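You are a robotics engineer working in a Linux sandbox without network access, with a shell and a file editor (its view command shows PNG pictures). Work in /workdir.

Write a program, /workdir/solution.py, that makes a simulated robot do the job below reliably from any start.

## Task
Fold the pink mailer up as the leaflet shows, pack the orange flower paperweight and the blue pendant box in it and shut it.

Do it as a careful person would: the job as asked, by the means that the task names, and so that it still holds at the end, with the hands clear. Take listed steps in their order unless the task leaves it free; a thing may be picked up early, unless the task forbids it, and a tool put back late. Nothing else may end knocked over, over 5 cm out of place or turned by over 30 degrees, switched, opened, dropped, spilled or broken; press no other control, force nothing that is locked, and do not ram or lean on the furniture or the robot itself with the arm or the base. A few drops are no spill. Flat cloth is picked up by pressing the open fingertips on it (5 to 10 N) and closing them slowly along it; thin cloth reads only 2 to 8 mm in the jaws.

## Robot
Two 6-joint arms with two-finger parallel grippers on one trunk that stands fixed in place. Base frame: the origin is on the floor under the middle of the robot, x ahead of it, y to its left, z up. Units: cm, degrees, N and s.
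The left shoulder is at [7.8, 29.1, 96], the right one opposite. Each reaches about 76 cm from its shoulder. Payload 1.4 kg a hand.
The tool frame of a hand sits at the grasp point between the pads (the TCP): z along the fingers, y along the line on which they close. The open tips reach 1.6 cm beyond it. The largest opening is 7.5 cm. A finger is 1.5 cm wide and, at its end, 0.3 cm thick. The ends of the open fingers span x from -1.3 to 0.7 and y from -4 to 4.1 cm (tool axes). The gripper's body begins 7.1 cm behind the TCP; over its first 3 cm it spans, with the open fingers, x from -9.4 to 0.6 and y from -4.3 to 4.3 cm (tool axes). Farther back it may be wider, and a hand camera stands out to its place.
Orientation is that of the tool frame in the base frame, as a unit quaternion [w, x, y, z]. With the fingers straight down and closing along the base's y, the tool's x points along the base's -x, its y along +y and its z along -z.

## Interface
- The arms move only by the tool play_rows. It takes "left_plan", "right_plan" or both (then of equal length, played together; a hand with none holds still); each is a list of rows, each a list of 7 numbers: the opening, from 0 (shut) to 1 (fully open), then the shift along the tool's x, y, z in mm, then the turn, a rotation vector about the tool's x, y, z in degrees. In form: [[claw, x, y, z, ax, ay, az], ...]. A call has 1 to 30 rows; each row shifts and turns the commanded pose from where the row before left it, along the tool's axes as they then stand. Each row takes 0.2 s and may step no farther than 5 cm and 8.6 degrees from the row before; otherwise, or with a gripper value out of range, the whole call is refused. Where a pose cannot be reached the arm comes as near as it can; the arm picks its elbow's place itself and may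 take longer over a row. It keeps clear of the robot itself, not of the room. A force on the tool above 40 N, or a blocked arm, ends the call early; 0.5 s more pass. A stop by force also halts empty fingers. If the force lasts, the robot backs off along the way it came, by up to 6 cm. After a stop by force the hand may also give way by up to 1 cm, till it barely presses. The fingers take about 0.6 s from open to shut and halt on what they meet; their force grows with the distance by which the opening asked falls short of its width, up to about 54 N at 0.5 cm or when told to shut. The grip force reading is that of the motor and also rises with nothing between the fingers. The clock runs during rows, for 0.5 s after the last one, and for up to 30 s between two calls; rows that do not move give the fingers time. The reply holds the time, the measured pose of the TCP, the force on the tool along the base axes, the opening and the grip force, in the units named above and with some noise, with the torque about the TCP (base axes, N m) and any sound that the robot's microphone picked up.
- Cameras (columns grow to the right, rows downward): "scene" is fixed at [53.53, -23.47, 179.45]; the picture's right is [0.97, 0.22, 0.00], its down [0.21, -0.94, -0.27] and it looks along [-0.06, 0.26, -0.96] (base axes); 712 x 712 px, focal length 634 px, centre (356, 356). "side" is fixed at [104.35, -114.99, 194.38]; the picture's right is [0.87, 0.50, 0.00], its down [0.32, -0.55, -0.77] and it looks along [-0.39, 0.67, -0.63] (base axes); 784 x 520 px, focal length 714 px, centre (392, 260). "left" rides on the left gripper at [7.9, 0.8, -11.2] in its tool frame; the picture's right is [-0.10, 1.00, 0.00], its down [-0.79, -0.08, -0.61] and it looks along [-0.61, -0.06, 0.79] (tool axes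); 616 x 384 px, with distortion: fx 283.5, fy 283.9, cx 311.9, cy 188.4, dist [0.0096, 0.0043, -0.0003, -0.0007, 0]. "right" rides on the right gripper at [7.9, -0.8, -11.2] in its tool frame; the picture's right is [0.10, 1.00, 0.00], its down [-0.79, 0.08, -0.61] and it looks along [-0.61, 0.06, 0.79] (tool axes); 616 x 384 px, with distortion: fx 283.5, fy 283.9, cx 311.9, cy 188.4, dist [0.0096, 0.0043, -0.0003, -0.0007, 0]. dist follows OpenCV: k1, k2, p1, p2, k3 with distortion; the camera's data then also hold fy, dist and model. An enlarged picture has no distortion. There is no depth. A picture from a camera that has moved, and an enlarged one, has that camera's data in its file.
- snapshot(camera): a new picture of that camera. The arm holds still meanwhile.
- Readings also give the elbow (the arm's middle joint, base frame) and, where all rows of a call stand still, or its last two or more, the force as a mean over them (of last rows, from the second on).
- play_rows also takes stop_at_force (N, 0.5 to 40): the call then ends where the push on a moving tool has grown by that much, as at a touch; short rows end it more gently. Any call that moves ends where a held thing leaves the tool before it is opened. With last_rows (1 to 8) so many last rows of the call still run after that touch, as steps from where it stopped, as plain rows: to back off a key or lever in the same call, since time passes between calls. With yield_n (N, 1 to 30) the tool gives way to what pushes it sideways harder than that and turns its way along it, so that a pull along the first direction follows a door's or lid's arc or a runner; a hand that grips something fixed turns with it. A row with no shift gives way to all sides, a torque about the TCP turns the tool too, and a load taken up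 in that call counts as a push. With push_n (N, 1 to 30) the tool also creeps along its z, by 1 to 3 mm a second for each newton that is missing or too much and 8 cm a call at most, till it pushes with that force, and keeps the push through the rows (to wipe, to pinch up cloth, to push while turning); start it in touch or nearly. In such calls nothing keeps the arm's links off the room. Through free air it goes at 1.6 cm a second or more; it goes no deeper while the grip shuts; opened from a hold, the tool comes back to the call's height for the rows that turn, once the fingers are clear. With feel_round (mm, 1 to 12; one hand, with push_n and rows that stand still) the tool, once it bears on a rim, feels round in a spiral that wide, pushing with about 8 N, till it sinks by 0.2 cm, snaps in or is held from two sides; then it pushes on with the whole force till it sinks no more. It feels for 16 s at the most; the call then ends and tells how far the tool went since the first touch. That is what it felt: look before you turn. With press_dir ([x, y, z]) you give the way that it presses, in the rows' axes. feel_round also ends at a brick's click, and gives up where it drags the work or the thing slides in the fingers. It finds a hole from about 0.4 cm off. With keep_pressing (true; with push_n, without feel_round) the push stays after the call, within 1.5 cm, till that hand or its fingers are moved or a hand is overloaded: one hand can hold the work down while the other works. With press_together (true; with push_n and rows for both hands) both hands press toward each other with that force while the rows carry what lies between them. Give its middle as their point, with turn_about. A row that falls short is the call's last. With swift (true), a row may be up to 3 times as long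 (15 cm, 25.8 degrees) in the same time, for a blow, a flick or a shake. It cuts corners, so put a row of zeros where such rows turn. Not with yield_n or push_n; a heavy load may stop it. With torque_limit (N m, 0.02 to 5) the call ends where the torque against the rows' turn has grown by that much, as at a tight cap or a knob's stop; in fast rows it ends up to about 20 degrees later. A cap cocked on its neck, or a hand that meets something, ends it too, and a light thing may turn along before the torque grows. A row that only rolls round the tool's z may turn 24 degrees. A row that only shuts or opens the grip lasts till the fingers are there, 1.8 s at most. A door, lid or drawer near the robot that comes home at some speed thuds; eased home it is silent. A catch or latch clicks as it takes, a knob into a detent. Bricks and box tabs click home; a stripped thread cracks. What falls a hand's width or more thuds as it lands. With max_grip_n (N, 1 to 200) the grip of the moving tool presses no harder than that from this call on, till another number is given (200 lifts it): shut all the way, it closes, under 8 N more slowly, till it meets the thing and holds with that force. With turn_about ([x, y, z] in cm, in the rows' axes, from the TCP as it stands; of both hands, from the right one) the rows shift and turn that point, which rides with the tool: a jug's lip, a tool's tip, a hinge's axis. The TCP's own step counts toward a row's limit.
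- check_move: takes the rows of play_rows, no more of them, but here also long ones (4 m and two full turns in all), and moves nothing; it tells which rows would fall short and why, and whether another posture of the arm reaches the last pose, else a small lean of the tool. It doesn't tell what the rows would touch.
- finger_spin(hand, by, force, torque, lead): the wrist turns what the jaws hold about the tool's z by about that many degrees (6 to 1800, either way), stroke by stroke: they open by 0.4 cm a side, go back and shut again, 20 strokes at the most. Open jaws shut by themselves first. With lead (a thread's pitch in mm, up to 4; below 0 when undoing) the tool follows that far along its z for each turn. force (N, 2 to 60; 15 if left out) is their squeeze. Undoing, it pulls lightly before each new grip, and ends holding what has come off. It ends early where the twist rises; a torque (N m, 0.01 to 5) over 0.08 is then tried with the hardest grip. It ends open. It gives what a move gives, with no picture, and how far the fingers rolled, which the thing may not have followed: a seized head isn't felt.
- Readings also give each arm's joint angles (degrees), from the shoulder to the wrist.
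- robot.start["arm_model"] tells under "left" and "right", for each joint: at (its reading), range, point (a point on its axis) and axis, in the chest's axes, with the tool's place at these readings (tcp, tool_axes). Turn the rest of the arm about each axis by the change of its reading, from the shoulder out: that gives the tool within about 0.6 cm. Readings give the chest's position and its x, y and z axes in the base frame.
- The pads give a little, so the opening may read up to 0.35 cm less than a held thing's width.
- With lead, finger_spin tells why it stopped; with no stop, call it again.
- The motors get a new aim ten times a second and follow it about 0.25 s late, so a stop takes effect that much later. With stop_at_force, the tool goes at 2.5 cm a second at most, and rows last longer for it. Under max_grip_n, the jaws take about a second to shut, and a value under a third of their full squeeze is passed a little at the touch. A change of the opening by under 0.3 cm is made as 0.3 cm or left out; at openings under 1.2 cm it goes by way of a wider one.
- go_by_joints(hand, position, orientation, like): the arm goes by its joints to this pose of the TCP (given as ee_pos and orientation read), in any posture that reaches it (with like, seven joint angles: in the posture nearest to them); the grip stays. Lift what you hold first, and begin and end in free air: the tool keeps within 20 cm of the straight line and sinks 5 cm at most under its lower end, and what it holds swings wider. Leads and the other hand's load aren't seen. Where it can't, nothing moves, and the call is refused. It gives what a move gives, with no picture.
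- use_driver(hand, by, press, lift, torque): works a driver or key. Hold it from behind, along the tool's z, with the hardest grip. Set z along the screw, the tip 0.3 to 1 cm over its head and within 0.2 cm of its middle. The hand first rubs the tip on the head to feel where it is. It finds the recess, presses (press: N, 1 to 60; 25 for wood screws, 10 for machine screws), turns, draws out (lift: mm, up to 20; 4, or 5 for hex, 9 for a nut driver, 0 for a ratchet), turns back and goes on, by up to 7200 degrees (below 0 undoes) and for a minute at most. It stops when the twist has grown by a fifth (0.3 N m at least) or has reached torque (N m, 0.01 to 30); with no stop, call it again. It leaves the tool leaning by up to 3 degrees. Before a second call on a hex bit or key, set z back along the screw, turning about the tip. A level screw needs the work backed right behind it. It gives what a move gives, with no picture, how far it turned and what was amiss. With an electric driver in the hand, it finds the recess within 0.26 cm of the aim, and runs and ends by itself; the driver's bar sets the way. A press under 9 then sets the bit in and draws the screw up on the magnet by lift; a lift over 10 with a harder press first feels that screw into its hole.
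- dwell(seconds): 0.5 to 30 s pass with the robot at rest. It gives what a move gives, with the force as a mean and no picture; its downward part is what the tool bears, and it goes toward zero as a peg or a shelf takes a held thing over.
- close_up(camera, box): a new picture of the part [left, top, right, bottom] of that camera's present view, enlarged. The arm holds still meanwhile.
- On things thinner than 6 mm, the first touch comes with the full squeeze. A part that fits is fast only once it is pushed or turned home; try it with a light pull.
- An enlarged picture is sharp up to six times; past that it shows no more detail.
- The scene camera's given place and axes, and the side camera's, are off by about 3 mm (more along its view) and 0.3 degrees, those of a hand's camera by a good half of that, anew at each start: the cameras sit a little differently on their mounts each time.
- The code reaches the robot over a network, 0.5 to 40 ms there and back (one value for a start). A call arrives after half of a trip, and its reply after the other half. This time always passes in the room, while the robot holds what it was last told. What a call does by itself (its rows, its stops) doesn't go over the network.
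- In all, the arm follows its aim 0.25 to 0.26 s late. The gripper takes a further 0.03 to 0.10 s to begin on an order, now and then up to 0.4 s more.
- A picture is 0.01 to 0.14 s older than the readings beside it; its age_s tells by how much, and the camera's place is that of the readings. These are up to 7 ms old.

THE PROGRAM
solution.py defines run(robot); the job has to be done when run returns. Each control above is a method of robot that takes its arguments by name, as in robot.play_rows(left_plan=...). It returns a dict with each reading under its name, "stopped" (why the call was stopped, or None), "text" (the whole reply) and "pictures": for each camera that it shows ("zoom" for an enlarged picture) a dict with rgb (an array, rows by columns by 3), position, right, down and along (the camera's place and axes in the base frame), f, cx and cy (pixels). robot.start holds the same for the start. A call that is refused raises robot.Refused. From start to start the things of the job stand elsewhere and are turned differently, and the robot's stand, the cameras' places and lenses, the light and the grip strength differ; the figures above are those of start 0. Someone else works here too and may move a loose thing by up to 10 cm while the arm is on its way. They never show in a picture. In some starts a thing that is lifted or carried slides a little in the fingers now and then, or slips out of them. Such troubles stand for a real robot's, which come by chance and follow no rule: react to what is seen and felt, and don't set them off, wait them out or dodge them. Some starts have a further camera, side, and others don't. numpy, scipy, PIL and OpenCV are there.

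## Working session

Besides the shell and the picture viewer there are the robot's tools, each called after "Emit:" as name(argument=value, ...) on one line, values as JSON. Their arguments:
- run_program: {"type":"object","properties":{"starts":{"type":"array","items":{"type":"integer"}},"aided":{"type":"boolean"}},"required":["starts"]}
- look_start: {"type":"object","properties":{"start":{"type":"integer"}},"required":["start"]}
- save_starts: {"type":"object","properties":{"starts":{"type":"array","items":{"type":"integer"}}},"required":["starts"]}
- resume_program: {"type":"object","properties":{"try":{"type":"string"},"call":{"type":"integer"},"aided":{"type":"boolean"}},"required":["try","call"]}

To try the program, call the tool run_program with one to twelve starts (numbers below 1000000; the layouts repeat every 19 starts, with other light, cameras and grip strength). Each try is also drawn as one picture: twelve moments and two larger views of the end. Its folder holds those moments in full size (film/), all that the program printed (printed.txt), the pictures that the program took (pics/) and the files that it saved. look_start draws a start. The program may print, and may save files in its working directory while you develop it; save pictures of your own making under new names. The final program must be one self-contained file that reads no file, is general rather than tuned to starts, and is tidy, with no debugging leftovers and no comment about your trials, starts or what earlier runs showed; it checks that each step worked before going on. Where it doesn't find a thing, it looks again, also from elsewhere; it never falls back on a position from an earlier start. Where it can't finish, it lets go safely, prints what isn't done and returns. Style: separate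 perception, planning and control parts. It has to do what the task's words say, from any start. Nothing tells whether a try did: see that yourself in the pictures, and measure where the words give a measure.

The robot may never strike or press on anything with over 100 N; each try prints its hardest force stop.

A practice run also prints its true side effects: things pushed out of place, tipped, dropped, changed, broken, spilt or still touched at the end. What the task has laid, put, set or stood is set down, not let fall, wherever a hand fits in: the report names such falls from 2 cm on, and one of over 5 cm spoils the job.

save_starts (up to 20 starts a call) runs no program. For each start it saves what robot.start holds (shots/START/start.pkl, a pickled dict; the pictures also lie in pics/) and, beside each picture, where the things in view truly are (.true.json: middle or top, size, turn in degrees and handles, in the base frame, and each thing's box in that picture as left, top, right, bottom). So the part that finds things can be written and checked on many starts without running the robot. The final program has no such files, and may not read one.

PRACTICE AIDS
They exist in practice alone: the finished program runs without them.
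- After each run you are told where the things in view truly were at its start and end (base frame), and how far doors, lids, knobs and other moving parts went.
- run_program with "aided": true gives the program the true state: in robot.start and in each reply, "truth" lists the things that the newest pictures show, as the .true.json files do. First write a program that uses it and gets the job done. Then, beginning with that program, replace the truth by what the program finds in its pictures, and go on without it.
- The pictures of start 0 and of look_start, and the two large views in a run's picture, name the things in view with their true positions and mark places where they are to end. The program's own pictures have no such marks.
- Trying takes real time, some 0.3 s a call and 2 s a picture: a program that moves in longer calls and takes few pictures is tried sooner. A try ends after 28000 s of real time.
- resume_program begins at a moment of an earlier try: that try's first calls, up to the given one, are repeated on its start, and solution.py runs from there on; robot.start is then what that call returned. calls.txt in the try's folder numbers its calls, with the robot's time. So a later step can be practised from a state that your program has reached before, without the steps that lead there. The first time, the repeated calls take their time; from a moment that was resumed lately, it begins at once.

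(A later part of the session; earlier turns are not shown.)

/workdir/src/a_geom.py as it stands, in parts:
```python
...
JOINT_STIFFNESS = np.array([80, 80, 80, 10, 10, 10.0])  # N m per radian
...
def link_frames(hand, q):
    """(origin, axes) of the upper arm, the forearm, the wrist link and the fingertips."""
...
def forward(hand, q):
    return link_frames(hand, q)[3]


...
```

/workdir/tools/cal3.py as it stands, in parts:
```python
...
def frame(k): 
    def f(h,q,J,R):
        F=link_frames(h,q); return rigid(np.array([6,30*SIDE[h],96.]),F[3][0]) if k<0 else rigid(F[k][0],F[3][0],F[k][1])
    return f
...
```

```bash
cd /workdir; cat src/f_skills.py src/g_job.py
```

```text
# ============================================================================ control: skills


class Hands(Body):
    """Carries out plans."""

    def __init__(self, robot):
        super().__init__(robot)
        self.eyes = Eyes(robot, self.arms)
        self.helper, self.pinching, self.way_back, self.wary = None, False, 0.0, True
        self.locked = set()  # the sides whose tabs have clicked home

    def approach(self, scene, hand, pose):
        """Brings a hand near the mailer, and makes sure that this hasn't been moved meanwhile."""
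        self.travel(scene, hand, pose)
        if self.wary and not self.helper and not self.eyes.in_place(scene.mailer):
            raise Moved("the mailer isn't where it was")

    def rest(self, scene):
        """Takes both arms out of the way, the upper one first."""
        for hand in sorted(SIDE, key=lambda hand: -self.arms[hand].tip[2]) + list(SIDE):
            arm = self.arms[hand]
            if np.abs(arm.aim_joints - REST).max() > 1:
                try:
                    self.travel(scene, hand, Pose(*forward(hand, REST), min(arm.aim.gap, 3)))
                except Stuck:
                    self.move(hand, [arm.aim.but(3 * Z - 3 * arm.aim.R[:, 2], load=NO_LOAD)], step=1.5)

    def release(self):
        """Frees both hands from whatever they hold or press on, the helping one last."""
        for hand in sorted(SIDE, key=lambda hand: hand == self.helper):
            arm = self.arms[hand]
            if arm.tip[2] < TABLE + 22 and (hand == self.helper or arm.aim.load.any() or arm.grip > 3):
                self.let_go(hand, min(max(arm.gap + 1.5, 3), FULL_GAP))

    def take_hold(self, scene, plan):
        hand, hold, poses = OTHER[plan.hand], plan.hold, plan.hold_poses
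        self.approach(scene, hand, poses[0])
        self.move(hand, poses[1:2], step=1.2)
        if hold.pinch:
            self.move(hand, [poses[1].but(gap=0)] * 3, max_grip_n=hold.pinch)
            if not 0.05 < self.arms[hand].gap < hold.thickness + 0.5:
                self.move(hand, [poses[1]] * 3 + poses[:1], step=1.5, max_grip_n=200)
                raise Stuck("the helping hand missed the card")
        turning = [pose.but(gap=0) for pose in poses[2:5] if pose.load.any()]
        self.move(hand, [poses[1].but(gap=0, load=-hold.press * Z), *turning], step=0.6, swing=3)
        self.helper, self.pinching = hand, bool(hold.pinch)
        self.way_back = max(np.linalg.norm(poses[1].tip - poses[0].tip), 4.5)

    def let_go(self, hand, gap=3.0, back=4.5):
        """Unloads a hand, opens it if it grips, and draws it back."""
        arm = self.arms[hand]
        pose = arm.aim.but(load=NO_LOAD)
        if hand == self.helper:
            self.helper, back = None, self.way_back
        if arm.gap > 0.12 and arm.grip > 3 and gap:
            self.move(hand, [pose] + [pose.but(gap=gap)] * 3, max_grip_n=200)
            pose = pose.but(gap=gap)
        self.move(hand, [pose, pose.but(-back * pose.R[:, 2])], step=1.5)

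    def work(self, hand, poses, step=1.0, swing=4.0, share=1.0, **options):
        """Moves the working hand while the helping one takes up its sideways push."""
        if not self.helper:
            return self.move(hand, poses, step, swing, **options)
        arm, helper = self.arms[hand], self.arms[self.helper]
        held = helper.aim
        for attempt in (poses, poses[-1:]):
            rows, helper_rows = [], []
            for pose in attempt:
                part = arm.rows_along([pose], step, swing)
                push = -share * pose.load[:3] * [1, 1, 0]
                twist = np.cross(pose.tip - held.tip, push) * self.pinching
                loads = np.linspace(helper.aim.load, np.r_[push[:2], held.load[2], twist], len(part) + 1)[1:]
                rows += part
                helper_rows += [row for load in loads for row in helper.rows_to(held.but(load=load))]
            if self.play({hand: rows, self.helper: helper_rows}, **options):
                return True
        return False

    def steer(self, hand, poses, most, tolerance=0.3, tries=2, step=1.0):
        """Leads the fingertips through poses, pushing harder, up to a limit, where they lag behind."""
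        arm, extra = self.arms[hand], np.zeros(3)
        for pose in poses:
            for _ in range(tries + 2 * (pose is poses[-1])):
                load = pose.load[:3] + extra
                load *= min(1, most / max(np.linalg.norm(load), 1e-6))
                self.work(hand, [pose.but(load=load)], step)
                lag = pose.tip - arm.tip
                extra = load - pose.load[:3] + 0.7 * np.linalg.solve(arm.compliance() + 0.08 * np.eye(3), lag)
                if np.linalg.norm(lag) < tolerance:
                    break

    def push_along(self, hand, poses, ways, force, lead=5):
        """Pushes the fingertips along a path, aiming just ahead of them, and harder where they stall."""
        arm, path = self.arms[hand], finely([pose.but(load=way) for pose, way in zip(poses, ways)], 0.25)
        tips, last = np.array([pose.tip for pose in path]), len(path) - 1
        at, push, aside, stalls = 0, force, np.zeros(3), 0
        while at < last - 1 and stalls < 6:
            aim = min(at + lead, last)
            way = unit(path[at].load[:3])
            self.work(hand, [path[aim].but(load=push * way + aside)], step=1.3, swing=6)
            now = at + np.linalg.norm(tips[at:aim + 8] - arm.tip, axis=1).argmin()
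            off, tangent = tips[now] - arm.tip, unit(tips[min(now + 2, last)] - tips[max(now - 2, 0)])
            aside = 0.8 * aside + 0.6 * np.linalg.solve(arm.compliance() + 0.08 * np.eye(3), off - tangent * (off @ tangent))
            push = np.clip(push + 2.2 * (0.8 - min((now - at) / (aim - at), 1.3)), 0, 2 * force + 7)
            stalls = 0 if now > at + 1 else stalls + 1
            at = now
        return at >= last - 3

    def lift_edge(self, scene, plan, press=26, grip=20):
        hand, low = plan.hand, plan.poses[1]
        down = -press * Z

        def rolled(angle, share=1.0):
            T = turn(plan.along, angle)
            tip = plan.foot + T @ (low.tip - plan.foot)
            return Pose(tip, T @ low.R, 0, np.r_[down, share * np.cross(plan.foot - tip, down)])

        self.approach(scene, hand, plan.poses[0])
        self.move(hand, [low.but(0.4 * Z), low.but(0.4 * Z)], step=1)
        self.trim(hand)
        self.move(hand, [low.but(load=-4 * Z), low.but(load=down)], step=1)
        self.move(hand, [low.but(gap=0, load=down)] * 3, max_grip_n=grip)
        self.move(hand, [rolled(0, share) for share in (0.3, 0.6, 0.8, 1)] + [rolled(angle) for angle in np.arange(2.5, plan.roll + 2.6, 2.5)])
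        self.wait(3)
        last = self.arms[hand].aim.but(gap=FULL_GAP)
        self.move(hand, [last] * 3, max_grip_n=200)
        self.move(hand, [last.but(load=NO_LOAD), plan.poses[-1].but(gap=FULL_GAP)], step=1.5)

    def sweep(self, scene, plan):
        """Folds a panel well past its place and holds it there, so that it springs back to its place."""
        hand, entry = plan.hand, len(plan.poses) - len(plan.angles)
        self.take_hold(scene, plan)
        self.travel(scene, hand, plan.poses[0])
        self.move(hand, plan.poses[1:entry], step=0.9)
        self.trim(hand, 0.25, 1)
        self.push_along(hand, plan.poses[entry - 1:], plan.ways[:1] + plan.ways, plan.force)
        self.wait(10)
        clear = np.abs(plan.angles - (SPRING_BACK * plan.angles[-1] - 22)).argmin()
        back = plan.poses[entry + clear:-1][::-1]
        self.work(hand, [*back, back[-1].but(-0.5 * plan.ways[clear] - 5 * back[-1].R[:, 2])], step=1.5)
        self.let_go(self.helper)

    def turn_by_ear(self, scene, plan):
        hand, poses = plan.hand, plan.poses
        self.take_hold(scene, plan)
        self.travel(scene, hand, poses[0])
        self.move(hand, poses[1:3], step=0.9)
        self.move(hand, [poses[2].but(gap=0)] * 3, max_grip_n=28)
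        if self.arms[hand].gap > 0.05:
            self.work(hand, [pose.but(gap=0) for pose in poses[3:]], step=0.6, swing=3)
            self.wait(10)
            self.work(hand, [pose.but(gap=0) for pose in poses[-2:-4:-1]], step=0.6, swing=3)
        self.let_go(hand, poses[0].gap)
        self.let_go(self.helper)

    def turn_flap(self, scene, plan):
        hand, poses = plan.hand, plan.poses
        self.take_hold(scene, plan)
        self.travel(scene, hand, poses[0])
        self.move(hand, poses[1:2], step=1.2)
        self.move(hand, [poses[1].but(gap=0)] * 3, max_grip_n=35)
        if self.arms[hand].gap > 0.05:
            turning = [pose.but(gap=0) for pose in poses[2:]]
            self.work(hand, turning, step=0.6, swing=4)
            self.wait(10)
            self.work(hand, turning[-2:-4:-1], step=0.6, swing=4)
        self.let_go(hand, poses[0].gap)
        self.let_go(self.helper)

    def squeeze_flap(self, scene, plan):
        hand, poses = plan.hand, plan.poses
        if plan.hold:
            self.take_hold(scene, plan)
        self.approach(scene, hand, poses[0])
        self.trim(hand)
        self.work(hand, poses[1:plan.shut], step=0.5)
        self.work(hand, [poses[plan.shut]] * 3 + poses[plan.shut:plan.held + 1], step=0.6, swing=3, max_grip_n=25)
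        self.wait(10)
        self.work(hand, [pose for pose in poses[plan.held + 1:] for _ in range(2)], max_grip_n=200)
        if plan.hold:
            self.let_go(self.helper)

    def shut_lid(self, scene, plan):
        hand, poses = plan.hand, plan.poses
        self.approach(scene, hand, poses[0])
        self.trim(hand)
        self.heard = ""
        for pose in poses[1:-1]:
            self.move(hand, [pose], step=0.4, swing=3)
        for force in (10, 18):
            self.move(hand, [poses[-2].but(load=-force * Z)] * 2)
        self.wait(10)
        self.move(hand, [poses[-2].but(load=NO_LOAD), poses[-1]])

    def crease_top(self, scene, plan):
        hand, poses = plan.hand, plan.creasing
        inward = -scene.mailer.way(outward(hand), 0)
        self.travel(scene, hand, poses[0])
        self.move(hand, poses[1:3], step=1)
        self.steer(hand, poses[3:-1], 5)
        presses = [poses[-2].but(load=side * inward - down * Z) for down, side in ((6, 3), (12, 6), (18, 9), (24, 10), (28, 8))]
        self.work(hand, [pose for press in presses for pose in (press, press)] + [poses[-1].but(load=3 * inward - 26 * Z)], share=0.7)
        self.wait(10)
        last = poses[-1]
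        self.work(hand, [last, last.but(2 * Z), last.but(3 * Z - 4 * last.R[:, 2])])

    def roll_in(self, scene, plan):
        """Rolls a creased side flap in and rocks the jaws on it; tells whether its tab clicked home."""
        hand, arm = plan.hand, self.arms[plan.hand]
        self.travel(scene, hand, plan.rolling[0])
        self.trim(hand)
        self.steer(hand, plan.rolling[1:], 6, step=0.6)
        self.heard = ""
        level, tilted = plan.rocking
        for grip in (12, 15, 19):
            self.work(hand, [tilted.but(gap=arm.gap + 0.6)] * 2, swing=3, max_grip_n=200)
            self.work(hand, [tilted] * 3, max_grip_n=grip)
            for _ in range(2):  # one stroke lifts the tab over the base, the other sinks it into its slot
                self.work(hand, [level.but((arm.tip - level.tip) * Z + 0.2 * Z, load=level.load + np.r_[3 * Z, 0, 0, 0])] * 2, swing=2)
                self.work(hand, [tilted.but(load=tilted.load - np.r_[1.5 * Z, 0, 0, 0])] * 2, swing=2)
                if "click" in self.heard:
                    break
            if "click" in self.heard:
                break
        self.work(hand, [level.but(load=NO_LOAD)], swing=2)
        self.let_go(hand)
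        return "click" in self.heard

    def fold_side(self, scene, plan):
        self.take_hold(scene, plan)
        standing = scene.mailer.folded({BACK: PROPPED + 2})
        if plan.creasing:
            self.crease_top(scene.having(standing), plan)
            standing = standing.folded(dict(zip(side_flap(plan.hand), CREASED)))
        if self.roll_in(scene.having(standing), plan):
            self.locked.add(plan.hand)
        self.let_go(self.helper)

    def shift(self, scene, plan):
        hand, poses = plan.hand, plan.poses
        self.approach(scene, hand, poses[0])
        self.move(hand, poses[1:2], step=1.5)
        self.move(hand, [poses[1].but(gap=0)] * 3, max_grip_n=20)
        if self.arms[hand].gap > 0.05:
            self.move(hand, [pose.but(gap=0) for pose in poses[2:]], step=1.5, swing=4)
        self.let_go(hand)

    def drag(self, scene, plan, press=8):
        routes = {"left": plan.poses, "right": plan.hold_poses}
        self.travel(scene, "left", routes["left"][0])
        self.approach(scene, "right", routes["right"][0])

        def pressed(poses):
            sliding = [b.but(load=press * (TABLE_FRICTION * unit(b.tip - a.tip) - Z)) for a, b in zip(poses[1:], poses[2:])]
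            return [poses[1], poses[1].but(load=-press * Z), *sliding, sliding[-1], poses[-1], poses[-1].but(3 * Z)]

        self.move_both({hand: pressed(poses) for hand, poses in routes.items()}, step=0.8)

    def carry(self, scene, plan, level):
        """Takes an item and sets it down; level gives the height of what it stands on."""
        hand, item, arm = plan.hand, plan.item, self.arms[plan.hand]
        above, take, over, put = plan.poses
        self.travel(scene, hand, above)
        seen = find_item(self.eyes.view(hand), item.name, level) or find_item(self.eyes.view("scene"), item.name, level)
        if self.wary and (seen is None or np.linalg.norm(seen.foot - item.foot) > 1.5 or item.name == BOX and abs(wrap(seen.yaw - item.yaw, 180)) > 12):
            raise Moved(f"the {item.name} isn't where it was")
        if seen is not None and np.linalg.norm(seen.foot - item.foot) < 1.5:
            take = take.but(take.R[:, 1] * ((seen.foot - item.foot) @ take.R[:, 1]))
        self.move(hand, [take.but(2.5 * Z)] * 2, step=1.5)
        self.trim(hand)
        self.move(hand, [take] * 2, step=0.8)
        self.trim(hand, 0.2, 1)
        holds = lambda: abs(arm.gap - plan.width) < 0.9
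        if arm.tip[2] < take.tip[2] + 0.7:
            self.move(hand, [take.but(gap=0)] * 6, max_grip_n=14)
        if not holds() or arm.aim.gap:
            self.move(hand, [take] * 3 + [above], step=1.5, max_grip_n=200)
            raise Stuck(f"the jaws missed the {item.name}")
        if self.move(hand, [above.but(gap=0)], step=1.5) and holds():
            self.travel(plan.others, hand, over.but(gap=0), plan.cargo)
            self.trim(hand, 0.2, 1)
        if not holds():
            raise Stuck(f"the {item.name} slipped out")
        self.set_down(hand, put)

    def set_down(self, hand, pose):
        arm = self.arms[hand]
        self.move(hand, [pose.but(gap=0), pose.but(gap=0, load=-2 * Z)], step=0.8)
        free = pose.but(gap=min(arm.gap + 1.1, FULL_GAP))
        self.move(hand, [free] * 3, max_grip_n=200)
        self.move(hand, [free.but((TABLE + CARRYING + 0.5 - pose.tip[2]) * Z)], step=1.2)


# ============================================================================ the job


class Job:
    """Looks, chooses the next step, has it done, and looks again."""

    def __init__(self, robot):
        self.hands = Hands(robot)
        self.eyes, self.scene = self.hands.eyes, None
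        self.board, self.items = None, {}

    @property
    def mailer(self):
        return self.scene.mailer

    def stages(self):
        return [
            ("find the things", self.get_ready),
            ("fold up the front wall", lambda: self.work_through(front_wall_step)),
            ("fold up the back wall", lambda: self.work_through(back_wall_step)),
            ("fold in the ears", lambda: self.work_through(ear_step)),
            ("roll in the sides", lambda: self.work_through(lambda folds, tries: side_step(folds, tries, self.hands.locked))),
            ("pack the paperweight and the pendant box", self.pack),
            ("fold in the lid's wings", lambda: self.work_through(wing_step)),
            ("tuck the lid in", lambda: self.work_through(lid_step)),
        ]

    # ---------------------------------------------------------------- looking

    def level(self, point):
        """The height of what would carry an item at a place."""
        on_board = self.board and self.board.block().distance(np.r_[point[:2], TABLE]) < 0.3
        return TABLE + (BOARD_HEIGHT if on_board else CARD if self.in_tray(point) else 0)

    def in_tray(self, point):
        return (np.abs((point - self.mailer.origin) @ self.mailer.axes)[:2] < [WALL_U, HALF_DEPTH]).all()

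    def note_item(self, item):
        if item:
            self.items[item.name] = item
            self.scene.things[item.name] = item.block()
        return item

    def note_surroundings(self, view):
        """Takes in whatever a view from above shows of the leaflet, the table, the board and the items."""
        things = self.scene.things
        leaflet = find_leaflet(view, self.mailer)
        if leaflet:
            corner, axes = find_table(view, leaflet)
            things.update(leaflet=leaflet, wall=Block((-TABLE_WIDTH - 30, -10, 0), (-TABLE_WIDTH, 80, 120), corner, axes))
            self.scene.table = Block((-TABLE_WIDTH, 0, -99), (0, 60, 99), corner, axes)
        self.board = find_board(view) or self.board
        if self.board:
            things["board"] = self.board.block()
        for name in SEATS:
            self.note_item(find_item(view, name, self.level))

    def survey(self):
        """Finds everything from above, and swings the arms about where they hide something."""
        for swing in (0, -35, 30):
            for hand in SIDE:
                self.hands.travel(self.scene, hand, Pose(*forward(hand, REST + [swing, 0, 0, 0, 0, 0]), FULL_GAP))
            view = self.eyes.view("scene")
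            self.scene.mailer = fit_place(view, search_mailer(view, self.mailer, range(-180, 180, 4)))
            self.note_surroundings(view)
            if self.scene.table and self.board and len(self.items) == len(SEATS) and agreement(view, self.mailer, 0.5)[0] > 0.4:
                return
        if not self.scene.table:
            raise Stuck("the table and the leaflet aren't to be seen")

    def calibrate(self):
        """Looks at the flat blank with each hand's camera in several postures, and learns where the hands truly are."""
        for _ in range(3):
            self.hands.rest(self.scene)
            self.scene.mailer = self.find_mailer(self.eyes.view_of(self.mailer))[0]
            shots = [("scene", self.eyes.as_given("scene", self.mailer.at(0, 6), 27))]
            for hand in SIDE:
                for roll, spot in ((-80, (-3, 2)), (-30, (4, 6)), (20, (-4, 6)), (70, (3, 0))):
                    plan = plan_viewpoint(self.scene, hand, self.mailer.at(*spot), 27, roll)
                    if plan.cost < FAIR:
                        self.hands.travel(self.scene, hand, plan.poses[0])
                        self.hands.wait(0.5)
                        shots.append((hand, self.eyes.as_given(hand)))
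                self.hands.rest(self.scene)
            if self.eyes.in_place(self.mailer):
                offsets, fits = self.eyes.calibrate(self.mailer, shots)
                for hand, arm in self.hands.arms.items():
                    arm.set_offset(offsets[hand])
                if min(fits) > 0.45:
                    return
        raise Stuck("the hands' cameras don't agree on where the mailer lies")

    def get_ready(self):
        self.scene = Scene(Mailer((40, 0), -90), {})
        self.survey()
        self.calibrate()
        self.look()
        self.note_surroundings(self.eyes.view("scene"))

    def find_mailer(self, view):
        """The mailer's place as a view from above shows it, and that view; a new one if it has been moved out of it."""
        mailer = fit_place(view, self.mailer)
        if agreement(view, mailer)[0] > 0.6:
            return mailer, view
        whole = self.eyes.view("scene")
        found = fit_place(whole, search_mailer(whole, self.mailer, range(-100, 101, 4)))
        again = self.eyes.view_of(found)
        return max((mailer, view), (fit_place(again, found), again), key=lambda pair: agreement(pair[1], pair[0])[0])

    def look(self, doubtful=()):
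        """Takes the arms out of the way and sees how the mailer lies and is folded, and where the items are."""
        self.hands.rest(self.scene)
        mailer, above = self.find_mailer(self.eyes.view_of(self.mailer))
        self.scene.mailer = fit_mailer(above, [self.eyes.view_of(mailer, hand) for hand in SIDE], mailer, doubtful)
        loose = [name for name in SEATS if not self.is_packed(name)]
        if loose:
            view = self.eyes.view("scene")
            for name in loose:
                self.note_item(find_item(view, name, self.level))

    # ---------------------------------------------------------------- folding

    def move_mailer(self, goal):
        """Takes the mailer toward a place, leg by leg: by its front wall if that stands, else by pressing on it."""
        standing = self.mailer.folds[FRONT] > 60
        planner, skill = (plan_shift, self.hands.shift) if standing else (plan_drag, self.hands.drag)
        for _ in range(10):
            if stride(self.mailer.place, goal) < 2:
                return
            for longest in (16, 8, 4):
                places = plan_leg(self.scene, goal, longest)
                plan = planner(self.scene, places)
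                if plan.cost < FAIR:
                    break
            if plan.cost > RISKY:
                return
            skill(self.scene, plan)
            self.scene.mailer = self.mailer.put(places[-1])
            self.look()

    def make_room(self, planner, favourite):
        """A plan for a step, for which the mailer is first moved if it has to be."""
        plan = planner(self.scene)
        for _ in range(2):
            if plan.cost > FAIR and self.mailer.folds[LID] < 20:
                self.move_mailer(find_place(self.scene, planner, favourite))
                plan = planner(self.scene)
        if plan.cost > RISKY:
            raise Stuck("the arms can't get at it")
        return plan

    def attempt(self, step):
        try:
            plan = self.make_room(step.planner, step.place)
            getattr(self.hands, step.skill)(self.scene, plan)
            self.scene.mailer = self.mailer.folded(step.folds)
        except Stuck as trouble:
            print(f"Trying to {step.name}: {trouble}")
            self.hands.release()
        self.look(step.folds)

    def work_through(self, next_step):
        """Takes steps, each chosen by the folds as they are seen, till none is left."""
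        tries = Counter()
        while step := next_step(self.mailer.folds, tries):
            if tries[step.name] == 5:
                raise Stuck(f"failed to {step.name}")
            self.hands.wary = tries[step.name] < 3
            self.attempt(step)
            tries[step.name] += 1

    # ---------------------------------------------------------------- packing

    def is_packed(self, name):
        return name in self.packed

    packed = ()

    def pack(self):
        pass


def run(robot):
    job = Job(robot)
    stages = job.stages()
    for done, (_, stage) in enumerate(stages):
        try:
            stage()
        except Stuck as trouble:
            job.hands.release()
            job.hands.rest(job.scene)
            print(f"Stopped: {trouble}. Not done: " + "; ".join(name for name, _ in stages[done:]) + ".")
            return
    print("The mailer is folded, packed and shut.")
```

```bash
cd /workdir; cat src/dev2.py src/dev4.py; cat tools/off2.py; cat tools/lib.py; cat tools/cal2.py; cat tools/cal4.py; cat /tmp/maps.log; ps aux | grep maps.py | head
```

```text
import base64, zlib, pickle, sys, io
np.set_printoptions(precision=2,suppress=True,linewidth=200)
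class Counted:
    def __init__(s,robot,n=0,T=None): s.robot=robot; s.n=n; s.start=robot.start; s.Refused=robot.Refused; s.T=T or {}; s.take(robot.start); s.t=0
    def take(s,r):
        for t in r.get('truth',[]): s.T[t['name'].replace('pink mailer ','')]=t
        s.t=r.get('time_s',0)
    def __getattr__(s,name):
        def call(**kw):
            s.n+=1; r=getattr(s.robot,name)(**kw); s.take(r)
            if name in('play_rows','dwell','go_by_joints'):
                ex=[l[:200] for l in r['text'].split('\n') if not l.startswith(('left_','right_','chest','time_s','left joints','right joints','stops so far'))]
                if ex: print('TEXT',s.n,ex)
            return r
        return call
class Pk(pickle.Pickler):
    def persistent_id(s,o): return 'robot' if isinstance(o,Counted) else None
    def reducer_override(s,o):
        if isinstance(o,np.ndarray) and o.size>30000: return np.zeros,(o.shape,o.dtype)
        if type(o).__name__ in globals() and type(o) is globals()[type(o).__name__] and hasattr(o,'__dict__') and type(o).__module__==Pk.__module__: return getattr,(Ref(type(o).__name__),'obj'),o.__dict__
        return NotImplemented
class Ref:
    def __init__(s,n): s.n=n
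def _dump(o):
    class P(Pk):
        def persistent_id(s,o): return 'robot' if isinstance(o,Counted) else ('new',o.n) if isinstance(o,Ref) else None
    f=io.BytesIO(); P(f).dump(o); return f.getvalue()
def _load(data,robot):
    class H: pass
    class U(pickle.Unpickler):
        def persistent_load(s,k):
            if k=='robot': return robot
            h=H(); h.obj=object.__new__(globals()[k[1]]); return h
    return U(io.BytesIO(data)).load()
def mark(job,name):
    r=job.body.robot; job.body.reading=None
    open(f'mark_{name}.pkl','wb').write(zlib.compress(pickle.dumps((r.n,r.T,_dump(job))))); print('MARK',name,'call',r.n,'t',r.t)
def restore(robot):
    n,T,d=pickle.loads(zlib.decompress(base64.b64decode(STATE))); return _load(d,Counted(robot,n,T))
def true_mailer(r):
    m=r.T['pink mailer']; return Mailer(m['centre'],m['yaw'],{k:t['now'] for k,t in r.T.items() if 'now' in t})
SHORT=lambda k:''.join(w[0].upper() for w in k.split())
def short(f): return ' '.join(f'{SHORT(k)}={v:.0f}' for k,v in f.items() if abs(v)>.9)

import time as _time
def mark(job,name):
    r=job.hands.robot
    open(f'mark_{r.n}.pkl','wb').write(zlib.compress(pickle.dumps((r.n,r.T,_dump(job))))); print('MARK',r.n,name,'stage',job.at,'t',r.t,'real %.0f'%(_time.time()-T0))
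T0=_time.time()
class Enough(Exception): pass
class DevJob(Job):
    def look(s,doubtful=()):
        t0=_time.process_time(); Job.look(s,doubtful); m=s.mailer; T=s.hands.robot.T
        print('LOOK',m.place,short(m.folds),'cpu %.1f'%(_time.process_time()-t0))
        if 'pink mailer' in T:
            t=true_mailer(s.hands.robot); print('TRUE',t.place,short(t.folds),'| err',m.place-t.place,short({k:m.folds[k]-v for k,v in t.folds.items() if abs(m.folds[k]-v)>3}))
        mark(s,'')
        s.looks=getattr(s,'looks',0)+1
        if s.looks>=LOOKS: raise Enough
    def make_room(s,planner,fav):
        p=Job.make_room(s,planner,fav); print('  plan',p.hand,round(p.cost)); return p
    def move_mailer(s,goal): print('  move to',goal); Job.move_mailer(s,goal)
    def attempt(s,step): print('STEP',step.name); Job.attempt(s,step)
def spy(cls,name,show):
    f=getattr(cls,name) if not isinstance(cls,dict) else cls[name]
    def g(*a,**k):
        t=_time.process_time(); r=f(*a,**k); print('  ',name,show(a,r),'cpu %.1f'%(_time.process_time()-t)); return r
    cls.__setitem__(name,g) if isinstance(cls,dict) else setattr(cls,name,g)
spy(Eyes,'calibrate',lambda a,r:(r[0],np.array(r[1]),a[0].errors))
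spy(globals(),'plan_drag',lambda a,r:(a[1][-1],round(r.cost,1),[(p[1].tip-a[0].mailer.origin)@a[0].mailer.axes for p in(r.poses,r.hold_poses) if p]))
spy(globals(),'plan_shift',lambda a,r:(a[1][-1],r.hand,round(r.cost,1)))
spy(globals(),'find_place',lambda a,r:r)
def _inp(self,mailer):
    view=self.view_of(mailer); seen=fit_place(view,mailer); print('   in_place',seen.place-mailer.place,'%.2f %d'%agreement(view,seen)); self.view_of=lambda m:view
    r=_inp0(self,mailer); del self.view_of; return r
_inp0=Eyes.in_place; Eyes.in_place=_inp
LOOKS,UNTIL,FROM=999,99,None
def prepare(job): pass
def run(robot):
    if STATE: job=restore(robot); job.looks=0
    else: job=DevJob(Counted(robot)); job.at=0
    if FROM is not None: job.at=FROM
    try:
        prepare(job)
        for k,(name,stage) in enumerate(job.stages()):
            if job.at<=k<=UNTIL: job.at=k; print('STAGE',name); stage()
    except Stuck as e: print('STUCK',e); job.hands.release()
    except Enough: pass
"""offline: solution.py with a kinematic robot that shows the start pictures (catches typos only)"""
import pickle,sys,numpy as np,time,os,types
os.chdir('/tmp'); mod=types.ModuleType('sol'); sys.modules['sol']=mod; G=mod.__dict__
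exec(compile(open('/workdir/solution.py').read(),'solution.py','exec'),G)
from scipy.spatial.transform import Rotation as Ro
class Fake:
    Refused=RuntimeError
    def __init__(s,n): s.start=pickle.load(open(f'/workdir/shots/{n}/start.pkl','rb')); s.r=dict(s.start)
    def play_rows(s,**kw):
        for h in('left','right'):
            if h+'_plan' in kw:
                assert 0<len(kw[h+'_plan'])<=30
                p=np.array(s.r[h+'_ee_pos'],float); R=Ro.from_quat(np.roll(s.r[h+'_orientation'],-1))
                for row in kw[h+'_plan']:
                    assert np.linalg.norm(row[1:4])<=50 and np.linalg.norm(row[4:])<=8.6
                    p=p+R.apply(row[1:4])/10; R=R*Ro.from_rotvec(row[4:],degrees=True)
                s.r.update({h+'_ee_pos':p,h+'_orientation':np.roll(R.as_quat(),1),h+'_finger_gap':max(row[0]*7.5,.3)})
        return s.r
    def dwell(s,seconds): return s.r
    def snapshot(s,camera): return s.start
    def close_up(s,camera,box): return {'pictures':{'zoom':s.start['pictures'][camera]}}
if __name__=='__main__':
    t=time.time(); G['run'](Fake(sys.argv[1] if sys.argv[1:] else 9)); print('cpu',round(time.time()-t,1))
"""from lib import * : library without the experiment"""
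import sys,types,json,pickle,glob,os,time,re
mod=types.ModuleType('sol'); sys.modules['sol']=mod; G=mod.__dict__
for f in 'a_geom b_model b_sight b_things b_eyes c_plan e_steps e_move e_order d_ctrl f_skills g_job dev2'.split():
    p=f'/workdir/src/{f}.py'
    if os.path.exists(p): exec(compile(open(p).read(),p,'exec'),G)
globals().update({k:v for k,v in G.items() if not k.startswith('__')})
def pic(path):
    d=json.load(open(path[:-4]+'.json')); d['rgb']=cv2.imread(path)[...,::-1].copy(); return d
def draw(path,view,m,size=712):
    im=cv2.imread(path); k=size/im.shape[1]; im=cv2.resize(im,None,fx=k,fy=k); e=Edges(m,view,.3)
    for p,w in zip(view.project(rim_points(m,e.which)[0]),e.matches): cv2.circle(im,tuple(np.int32(np.round(p*k*4))),4,(0,255,0) if w>.5 else (255,0,0),-1,cv2.LINE_AA,2)
    return im
def sheet(ims,cols,out='/workdir/pics/m.png'):
    H=max(i.shape[0] for i in ims);W=max(i.shape[1] for i in ims); o=np.zeros((H*((len(ims)-1)//cols+1),W*cols,3),np.uint8)
    for k,i in enumerate(ims): o[k//cols*H:,k%cols*W:][:i.shape[0],:i.shape[1]]=i
    cv2.imwrite(out,o)
def marked(run,name):
    n,T,_=pickle.loads(zlib.decompress(open(f'/workdir/runs/{run}/mark_{name}.pkl','rb').read())); m=T['pink mailer']
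    return Mailer(m['centre'],m['yaw'],{k:t['now'] for k,t in T.items() if 'now' in t})
import sys; sys.path.insert(0,'/workdir/tools')
from lib import *
D=pickle.load(open('/workdir/pics/cal.pkl','rb'))
def grav(hand,q,com=(-3,0,-12.)):
    side=SIDE[hand]; (sh,up),(el,fo),(ce,wr),(tip,tool)=link_frames(hand,q); kn=el+fo@FOREARM
    pts=[sh,sh,el,kn,ce,ce]; ax=[-side*Z,up[:,1],up[:,1],up[:,1],-side*wr[:,0],-side*tool[:,2]]
    ms=[(1,1.2,(sh+el)/2),(2,1.0,(el+kn)/2),(3,.5,(kn+ce)/2-2*wr[:,0]),(5,.9,tip+tool@com)]
    return np.array([sum(m*np.cross(ax[j],c-pts[j])@(-9.81*Z)/100 for k,m,c in ms if k>=j) for j in range(6)])
def fit(name,shared,own=None,keys=None,show=True):
    keys=keys or list(D); rows=[];ys=[];raw=[]
    for n,key in enumerate(keys):
        hand=key[1]
        for q,off,x,H in D[key]:
            J=jacobian(hand,q+off); tip,R=forward(hand,q+off); M=np.zeros((6,6)); M[:3,:3]=R; M[3:,3:]=R; M[:3,3:]=np.radians(np.cross(R.T,-R@HAND_CAMERA).T)
            y=x+J@off; o=np.c_[J,M] if own is None else np.c_[J,M,own(hand,q,J,R)]; A=np.zeros((6,o.shape[1]*len(keys))); A[:,n*o.shape[1]:(n+1)*o.shape[1]]=o
            A=np.c_[shared(hand,q,J,R),A]; W=np.linalg.cholesky(np.linalg.inv(np.linalg.inv(H+1e-3*np.eye(6))+np.diag([.03,.03,.03,.05,.05,.05])**2)).T; rows.append(W@A); ys.append(W@y); raw.append((A,y))
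    A=np.vstack(rows); y=np.concatenate(ys); ns=A.shape[1]-o.shape[1]*len(keys); pr=np.r_[[3]*ns,([3]*6+[.16]*6+[.3]*(o.shape[1]-12))*len(keys)]
    x=np.linalg.solve(A.T@A+np.diag(pr**-2.),A.T@y)
    for _ in range(5): w=1/(1+((y-A@x)/3)**2); x=np.linalg.solve(A.T*w@A+np.diag(pr**-2.),A.T*w@y)
    res=np.array([y-A@x for A,y in raw]); print(name,'chi %.2f'%np.sqrt(np.mean((y-A@x)**2)),'rms',np.sqrt((res**2).mean(0)),'shared',x[:ns])
    if show: 
        for k,r in zip(keys,x[ns:].reshape(len(keys),-1)): print('    ',k,r)
    return res
none=lambda h,q,J,R:np.zeros((6,0))
flex=lambda h,q,J,R:(J*grav(h,q))[:,1:]
lash=lambda h,q,J,R:(J*np.tanh(grav(h,q)/.1))[:,1:]
if __name__=='__main__':
    fit('const',none,show=False); fit('flex',flex); fit('lash',lash,show=False); fit('both',lambda *a:np.c_[flex(*a),lash(*a)],show=False)
    fit('gain',lambda *a:np.c_[flex(*a)],lambda h,q,J,R:J*(q-[20,35,90,40,90,0])/57)
    fit('harm',lambda *a:np.c_[flex(*a)],lambda h,q,J,R:np.c_[J*sin(q),J*cos(q)],show=False)
    fit('ownflex',flex,flex)
import io,contextlib
with contextlib.redirect_stdout(io.StringIO()): from cal3 import *
sub=lambda f,i:(lambda *a:f(*a)[:,i])
sc=lambda f,k:(lambda *a:f(*a)*k)
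base=frame(-1)
fit('tool',S(flex,dirn),sc(frame(3),5),show=False)
fit('base wide',S(flex,dirn),sc(base,4))
fit('base shift, shared pitch',S(flex,dirn,sub(base,[3,4])),sc(sub(base,[0,1,2]),3))
fit('shared pitch only',S(flex,dirn,sub(base,[3,4])),show=False)
fit('base rot',S(flex,dirn),sc(sub(base,[3,4]),4),show=False)
def radial(h,q,J,R):
    F=link_frames(h,q); d=F[3][0]-[6,30*SIDE[h],96]; return np.c_[np.r_[d/50,0,0,0]]
fit('pitch+scale',S(flex,dirn,sub(base,[3,4])),radial,show=False)
fit('base shift, shared pitch+dir',S(flex,dirn,sub(base,[3,4])),S(sc(sub(base,[0,1,2]),3),sc(dirn,.3)),show=False)
fit('base shift, shared pitch+flex',S(flex,dirn,sub(base,[3,4])),S(sc(sub(base,[0,1,2]),3),sc(flex,.3)),show=False)
fit('base shift, shared pitch+gain',S(flex,dirn,sub(base,[3,4])),S(sc(sub(base,[0,1,2]),3),lambda h,q,J,R:J*(q-[20,35,90,40,90,0])/57),show=False)
fit('base shift, shared pitch+lash',S(flex,dirn,sub(base,[3,4]),lash),S(sc(sub(base,[0,1,2]),3)),show=False)
liftF 0.05
liftLE 0.05
K52 0.76
K88 1.64
liftLI 0.05
LFE 1.28
agent    10868  0.0  0.0   4320  2648 ?        S    20:52   0:00 grep maps.py
```

```bash
cd /workdir; cat tools/cal3.py; cat tools/cal.py; cat tools/maps.py; timeout 100 python3 tools/cal4.py | head -40
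```

```text
from cal2 import *
def rigid(p,tip,R=np.eye(3)): 
    M=np.zeros((6,6)); M[:3,:3]=R; M[3:,3:]=R; M[:3,3:]=np.radians(np.cross(R.T,tip-p).T); return M
def frame(k): 
    def f(h,q,J,R):
        F=link_frames(h,q); return rigid(np.array([6,30*SIDE[h],96.]),F[3][0]) if k<0 else rigid(F[k][0],F[3][0],F[k][1])
    return f
prev={}
for k,rows in D.items():
    p=REST
    for q,*_ in rows: prev[q.tobytes()]=np.clip((q-p)/3,-1,1); p=q
dirn=lambda h,q,J,R:J*prev[q.tobytes()]
S=lambda *fs:(lambda *a:np.concatenate([f(*a) for f in fs],1))
for n,f in (('base',frame(-1)),('upper',frame(0)),('fore',frame(1)),('wrist',frame(2)),('dir',dirn),('lash',lash)):
    fit('own '+n,flex,f,show=n in('base',)); fit('shared '+n,S(flex,f),show=False)
fit('own all',flex,S(frame(-1),frame(0),frame(1),frame(2)),show=False)
fit('own base+dir',flex,S(frame(-1),dirn),show=False)
import sys; sys.path.insert(0,'/workdir/tools')
from lib import *
def exact(T):
    A=[];B=[]
    for k,t in T.items():
        if k in PANELS and 'now' in t and ('outer' in k or 'inner' in k or k in(FRONT,BACK,LID,TUCK)):
            o=PANELS[k][3]; A.append((o.min(0)+o.max(0))[:2]/2); B.append(t['centre'][:2])
    m=T['pink mailer']; A.append((0,0)); B.append(m['centre'][:2]); A,B=np.array(A),np.array(B)
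    x=least_squares(lambda x:(A@turn(Z,x[2])[:2,:2].T+x[:2]-B).ravel(),[*B[-1],m['yaw']],loss='soft_l1',f_scale=.05).x; return Mailer(x,x[2])
out={}
for run in sys.argv[1:]:
    mounts,T=pickle.load(open(f'/workdir/runs/{run}/data.pkl','rb')); m=exact(T); print(run,m.place)
    for hand in SIDE:
        place,axes=mounts[hand]; views=[View(pic(p)) for p in sorted(glob.glob(f'/workdir/runs/{run}/pics/*_{hand}.png'))[1:]]
        qs=[]
        for v in views: R=v.axes@axes.T; qs.append(inverse(hand,v.eye-R@place,R)[0])
        def at(v,q):
            v=copy.copy(v); tip,R=forward(hand,q); v.eye,v.axes=tip+R@place,R@axes; return v
        off=adjust(lambda x:[(m,at(v,q+x)) for v,q in zip(views,qs)],[2]*6,(4,3,2,1.4,1,.7,.5)); print(hand,off); rows=[]
        for v,q in zip(views,qs):
            v0=at(v,q+off); tip,R=forward(hand,q+off); mv=lambda x:v0.moved(tip,x[:3],rot_exp(x[3:]))
            x=adjust(lambda x:[(m,mv(x))],[1,1,1,3,3,3],(1,.7,.5,.3,.2,.2,.15)); e=Edges(m,mv(x),.15)
            J=np.array([(e.misses(m,mv(x+.01*d))-e.misses(m,mv(x)))/.01 for d in np.eye(6)]).T*np.sqrt(e.matches)[:,None]; H=J.T@J/.05**2/6
            print('  ',q.round(),x,'%.2f %d'%agreement(mv(x),m,.2),np.sqrt(np.diag(np.linalg.inv(H+np.eye(6)*.1)))[[0,1,2,3]])
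            rows.append((q,off,x,H))
        out[run,hand]=rows
pickle.dump(out,open('/workdir/pics/cal.pkl','wb'))
import os; os.environ['OMP_NUM_THREADS']=os.environ['OPENBLAS_NUM_THREADS']='1'
import sys; sys.path.insert(0,'/workdir/tools')
from lib import *
def both(k,v): return {'left '+k:v,'right '+k:v}
S={}; f={}
S['liftF']=(dict(f),plan_lift_edge,FRONT,42); f[FRONT]=17
S['sweepF']=(dict(f),plan_front_wall,157); f[FRONT]=88
S['liftLE']=(dict(f),plan_lift_edge,'left back ear',36); f['left back ear']=14
S['K52']=(dict(f),plan_back_wall,'left back ear',52); f.update({'left back ear':28,BACK:24})
S['K88']=(dict(f),plan_back_wall,'left back ear',88); f[BACK]=43
S['liftLI']=(dict(f),plan_lift_edge,'left inner wall',40); f.update(both('inner wall',18))
S['LFE']=(dict(f),plan_ear,'left front ear',152); f.update(both('front ear',89)); f['left back ear']=14
S['LBE']=(dict(f),plan_ear,'left back ear',152); f.update(both('back ear',89)); f[BACK]=38
S['R1']=(dict(f),plan_side,'right'); f.update({BACK:90,**dict(zip(side_flap('right'),(90,80,100)))})
S['L2']=(dict(f),plan_side,'left'); f.update(zip(side_flap('left'),(90,80,100)))
S['turnLW']=(dict(f),plan_turn_wing,'left lid wing',108); f['left lid wing']=62
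S['sqLW']=(dict(f),plan_squeeze_wing,'left lid wing'); f.update(both('lid wing',90))
S['turnT']=(dict(f),plan_turn_tuck_flap,90); f[TUCK]=50
S['sqT']=(dict(f),plan_squeeze_tuck_flap); f.update({TUCK:82,LID:35})
S['shut']=(dict(f),plan_shut)
XS,YS,AS=(32,36,40,44,48),range(-24,25,6),range(-150,-29,15)
def one(k):
    f,fn,*a=S[k]; t=time.time()
    C=np.array([[[fn(Scene(Mailer((x,y),w,f),{}),*a).cost for w in AS] for y in YS] for x in XS]); np.save(f'/workdir/pics/map_{k}.npy',C); print(k,round((time.time()-t)/C.size,2),flush=True)
def show(k,C=None):
    C=np.load(f'/workdir/pics/map_{k}.npy') if C is None else C; print(k,'(blocks y=-24..24; chars yaw -150..-30; .=>90)')
    for i,x in enumerate(XS): print(x,' '.join(''.join('.' if c>=90 else str(int(c//10)) for c in r) for r in C[i]))
if __name__=='__main__':
    import multiprocessing as mp
    with mp.Pool(2) as p: p.map(one,sys.argv[1:] or list(S),1)
tool chi 2.65 rms [0.15 0.14 0.14 0.23 0.25 0.21] shared [ 0.02  0.09  0.64 -0.11 -0.93 -0.13 -0.09 -0.04 -0.07 -0.1  -0.05]
base wide chi 1.51 rms [0.08 0.08 0.08 0.16 0.16 0.15] shared [ 0.06  0.04  0.68  0.84 -0.41 -0.13 -0.09 -0.04 -0.05 -0.09 -0.08]
     ('082_start3', 'left') [-0.52 -0.08  0.36  0.56 -0.52  2.27 -0.17 -0.04 -0.02  0.11  0.13  0.    0.11  0.04 -0.07 -0.04 -0.29 -0.06]
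     ('082_start3', 'right') [ 0.48  0.7  -0.31 -0.45  0.54  1.05 -0.    0.06 -0.03 -0.14 -0.2  -0.01 -0.05 -0.05  0.01 -0.   -0.37 -0.06]
     ('082_start18', 'left') [-0.33 -0.02  0.61 -1.79 -0.47  0.02  0.14  0.2  -0.28 -0.2   0.12 -0.04 -0.11  0.02  0.04  0.01 -0.28 -0.03]
     ('082_start18', 'right') [ 0.03  0.16 -0.19 -2.63 -0.39  1.25 -0.15  0.23  0.56 -0.04 -0.06 -0.05 -0.25 -0.08  0.04 -0.04 -0.21 -0.04]
     ('082_start9', 'left') [ 0.18 -0.13  0.17  1.36  0.52 -4.22 -0.15 -0.04  0.08 -0.11  0.03  0.02  0.2  -0.12 -0.02 -0.04 -0.2   0.06]
     ('082_start9', 'right') [ 0.38  0.01  0.09  1.28  2.1   0.07 -0.11  0.02  0.28 -0.01 -0.03 -0.    0.1   0.09  0.    0.   -0.21 -0.03]
base shift, shared pitch chi 1.55 rms [0.09 0.08 0.08 0.17 0.16 0.15] shared [ 0.05  0.04  0.67  0.79 -0.48 -0.13 -0.09 -0.03 -0.05 -0.09 -0.08 -0.08 -1.  ]
     ('082_start3', 'left') [-0.27 -0.2   0.41  0.51 -0.53  2.31 -0.18 -0.03  0.    0.13  0.13  0.    0.15  0.05 -0.07]
     ('082_start3', 'right') [ 0.07  0.17 -0.09 -0.47  0.67  0.72 -0.    0.08 -0.02 -0.11 -0.17 -0.02 -0.09 -0.02 -0.  ]
     ('082_start18', 'left') [-0.27 -0.13  0.69 -1.84 -0.4  -0.08  0.13  0.18 -0.27 -0.22  0.12 -0.04 -0.14  0.02  0.07]
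     ('082_start18', 'right') [-0.09  0.38 -0.23 -2.62 -0.41  1.32 -0.15  0.22  0.53 -0.04 -0.08 -0.04 -0.32 -0.1   0.05]
     ('082_start9', 'left') [-0.01  0.16  0.    1.45  0.5  -4.18 -0.16 -0.03  0.04 -0.1   0.04  0.02  0.25 -0.17 -0.06]
     ('082_start9', 'right') [ 0.36  0.18  0.05  1.23  2.02  0.25 -0.1   0.01  0.27 -0.02 -0.04 -0.    0.16  0.11  0.02]
shared pitch only chi 2.30 rms [0.13 0.13 0.11 0.19 0.23 0.17] shared [ 0.02  0.14  0.73  0.72 -0.44 -0.15 -0.08 -0.03 -0.06 -0.11 -0.08 -0.1  -1.09]
base rot chi 2.21 rms [0.12 0.13 0.11 0.24 0.22 0.16] shared [ 0.01  0.15  0.75  0.89 -0.39 -0.15 -0.08 -0.04 -0.05 -0.11 -0.08]
pitch+scale chi 1.86 rms [0.1  0.11 0.09 0.18 0.19 0.16] shared [ 0.05  0.05  0.79  0.72 -0.29 -0.14 -0.09 -0.02 -0.03 -0.1  -0.08 -0.09 -1.07]
base shift, shared pitch+dir chi 1.44 rms [0.08 0.08 0.07 0.16 0.16 0.14] shared [ 0.05  0.04  0.66  0.76 -0.61 -0.13 -0.09 -0.05 -0.06 -0.09 -0.09 -0.09 -1.02]
base shift, shared pitch+flex chi 1.53 rms [0.09 0.08 0.08 0.17 0.16 0.15] shared [ 0.05  0.06  0.66  0.79 -0.51 -0.13 -0.09 -0.03 -0.05 -0.09 -0.08 -0.07 -0.99]
base shift, shared pitch+gain chi 1.50 rms [0.09 0.08 0.07 0.17 0.15 0.15] shared [ 0.06  0.04  0.6   0.92 -0.29 -0.14 -0.08 -0.03 -0.06 -0.1  -0.09 -0.06 -0.99]
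base shift, shared pitch+lash chi 1.52 rms [0.09 0.08 0.08 0.17 0.14 0.15] shared [ 0.06  0.01  0.47  0.38 -0.81 -0.13 -0.08 -0.03 -0.04 -0.08 -0.08 -0.1  -1.01  0.01  0.2   0.14  0.12  0.04]
```

```bash
cd /workdir; cat > tools/cal5.py <<'EOF'
import io,contextlib
with contextlib.redirect_stdout(io.StringIO()): from cal3 import *
sub=lambda f,i:(lambda *a:f(*a)[:,i])
sc=lambda f,k:(lambda *a:f(*a)*k)
base=frame(-1)
def wsag(h,q,J,R):
    tip,R=forward(h,q); F=link_frames(h,q); com=tip+R@(-3,0,-12.); 
    tq=(J[:3].T@(-Z)+np.radians(J[3:].T@np.cross(com-tip,-Z)))*57.3/100*9
    return (J*tq)[:,[3,4]].sum(1,keepdims=True)
def allsag(h,q,J,R):
    tip,R=forward(h,q); com=tip+R@(-3,0,-12.); 
    tq=(J[:3].T@(-Z)+np.radians(J[3:].T@np.cross(com-tip,-Z)))*57.3/100*9
    return (J*tq/JOINT_STIFFNESS*10).sum(1,keepdims=True)
own=sc(sub(base,[0,1,2]),2)
fit('ref',S(flex,dirn,sub(base,[4])),own,show=False)
fit('no dir',S(flex,sub(base,[4])),own,show=False)
fit('wrist sag + dir',S(wsag,dirn,sub(base,[4])),own,show=False)
fit('all sag + dir',S(allsag,dirn,sub(base,[4])),own,show=True)
fit('all sag',S(allsag,sub(base,[4])),own,show=False)
fit('no sag + dir',S(dirn,sub(base,[4])),own,show=False)
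fit('all sag + dir1',S(allsag,lambda *a:dirn(*a).sum(1,keepdims=True),sub(base,[4])),own,show=False)
EOF
timeout 200 python3 tools/cal5.py
```

```text
ref chi 1.56 rms [0.09 0.08 0.08 0.17 0.16 0.15] shared [ 0.05  0.04  0.67  0.81 -0.42 -0.13 -0.09 -0.03 -0.05 -0.09 -0.08 -1.03]
no dir chi 1.89 rms [0.09 0.1  0.08 0.19 0.18 0.18] shared [ 0.04  0.02  0.79  0.87  0.85 -0.91]
wrist sag + dir chi 1.63 rms [0.09 0.09 0.07 0.18 0.16 0.15] shared [ 0.66 -0.13 -0.08 -0.04 -0.04 -0.1  -0.08 -1.03]
all sag + dir chi 1.60 rms [0.09 0.08 0.08 0.17 0.17 0.16] shared [ 0.6  -0.13 -0.07 -0.03 -0.04 -0.11 -0.07 -1.04]
     ('082_start3', 'left') [-0.24  0.38  0.17  0.51 -0.58  2.35 -0.16 -0.03  0.02  0.15  0.09 -0.    0.18  0.09 -0.04]
     ('082_start3', 'right') [ 0.05  0.91 -0.38 -0.41  0.69  0.69  0.01  0.09 -0.02 -0.1  -0.21 -0.02 -0.17 -0.07  0.08]
     ('082_start18', 'left') [-0.21  0.36  0.51 -1.84 -0.4   0.01  0.15  0.19 -0.27 -0.2   0.07 -0.04 -0.24  0.04  0.14]
     ('082_start18', 'right') [-0.09  1.06 -0.41 -2.64 -0.42  1.32 -0.13  0.22  0.53 -0.04 -0.15 -0.04 -0.49 -0.18  0.15]
     ('082_start9', 'left') [ 0.    0.63 -0.17  1.47  0.48 -4.14 -0.15 -0.02  0.06 -0.1   0.    0.02  0.33 -0.25 -0.04]
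     ('082_start9', 'right') [ 0.32  0.9  -0.22  1.29  2.03  0.17 -0.09  0.    0.27 -0.03 -0.09 -0.    0.2   0.14  0.12]
all sag chi 1.90 rms [0.09 0.1  0.09 0.19 0.18 0.18] shared [ 0.74 -0.86]
no sag + dir chi 1.77 rms [0.1  0.09 0.08 0.2  0.18 0.16] shared [-0.15 -0.08 -0.05 -0.09 -0.13 -0.06 -0.85]
all sag + dir1 chi 1.64 rms [0.08 0.09 0.08 0.18 0.17 0.15] shared [ 0.57 -0.09 -0.96]
```

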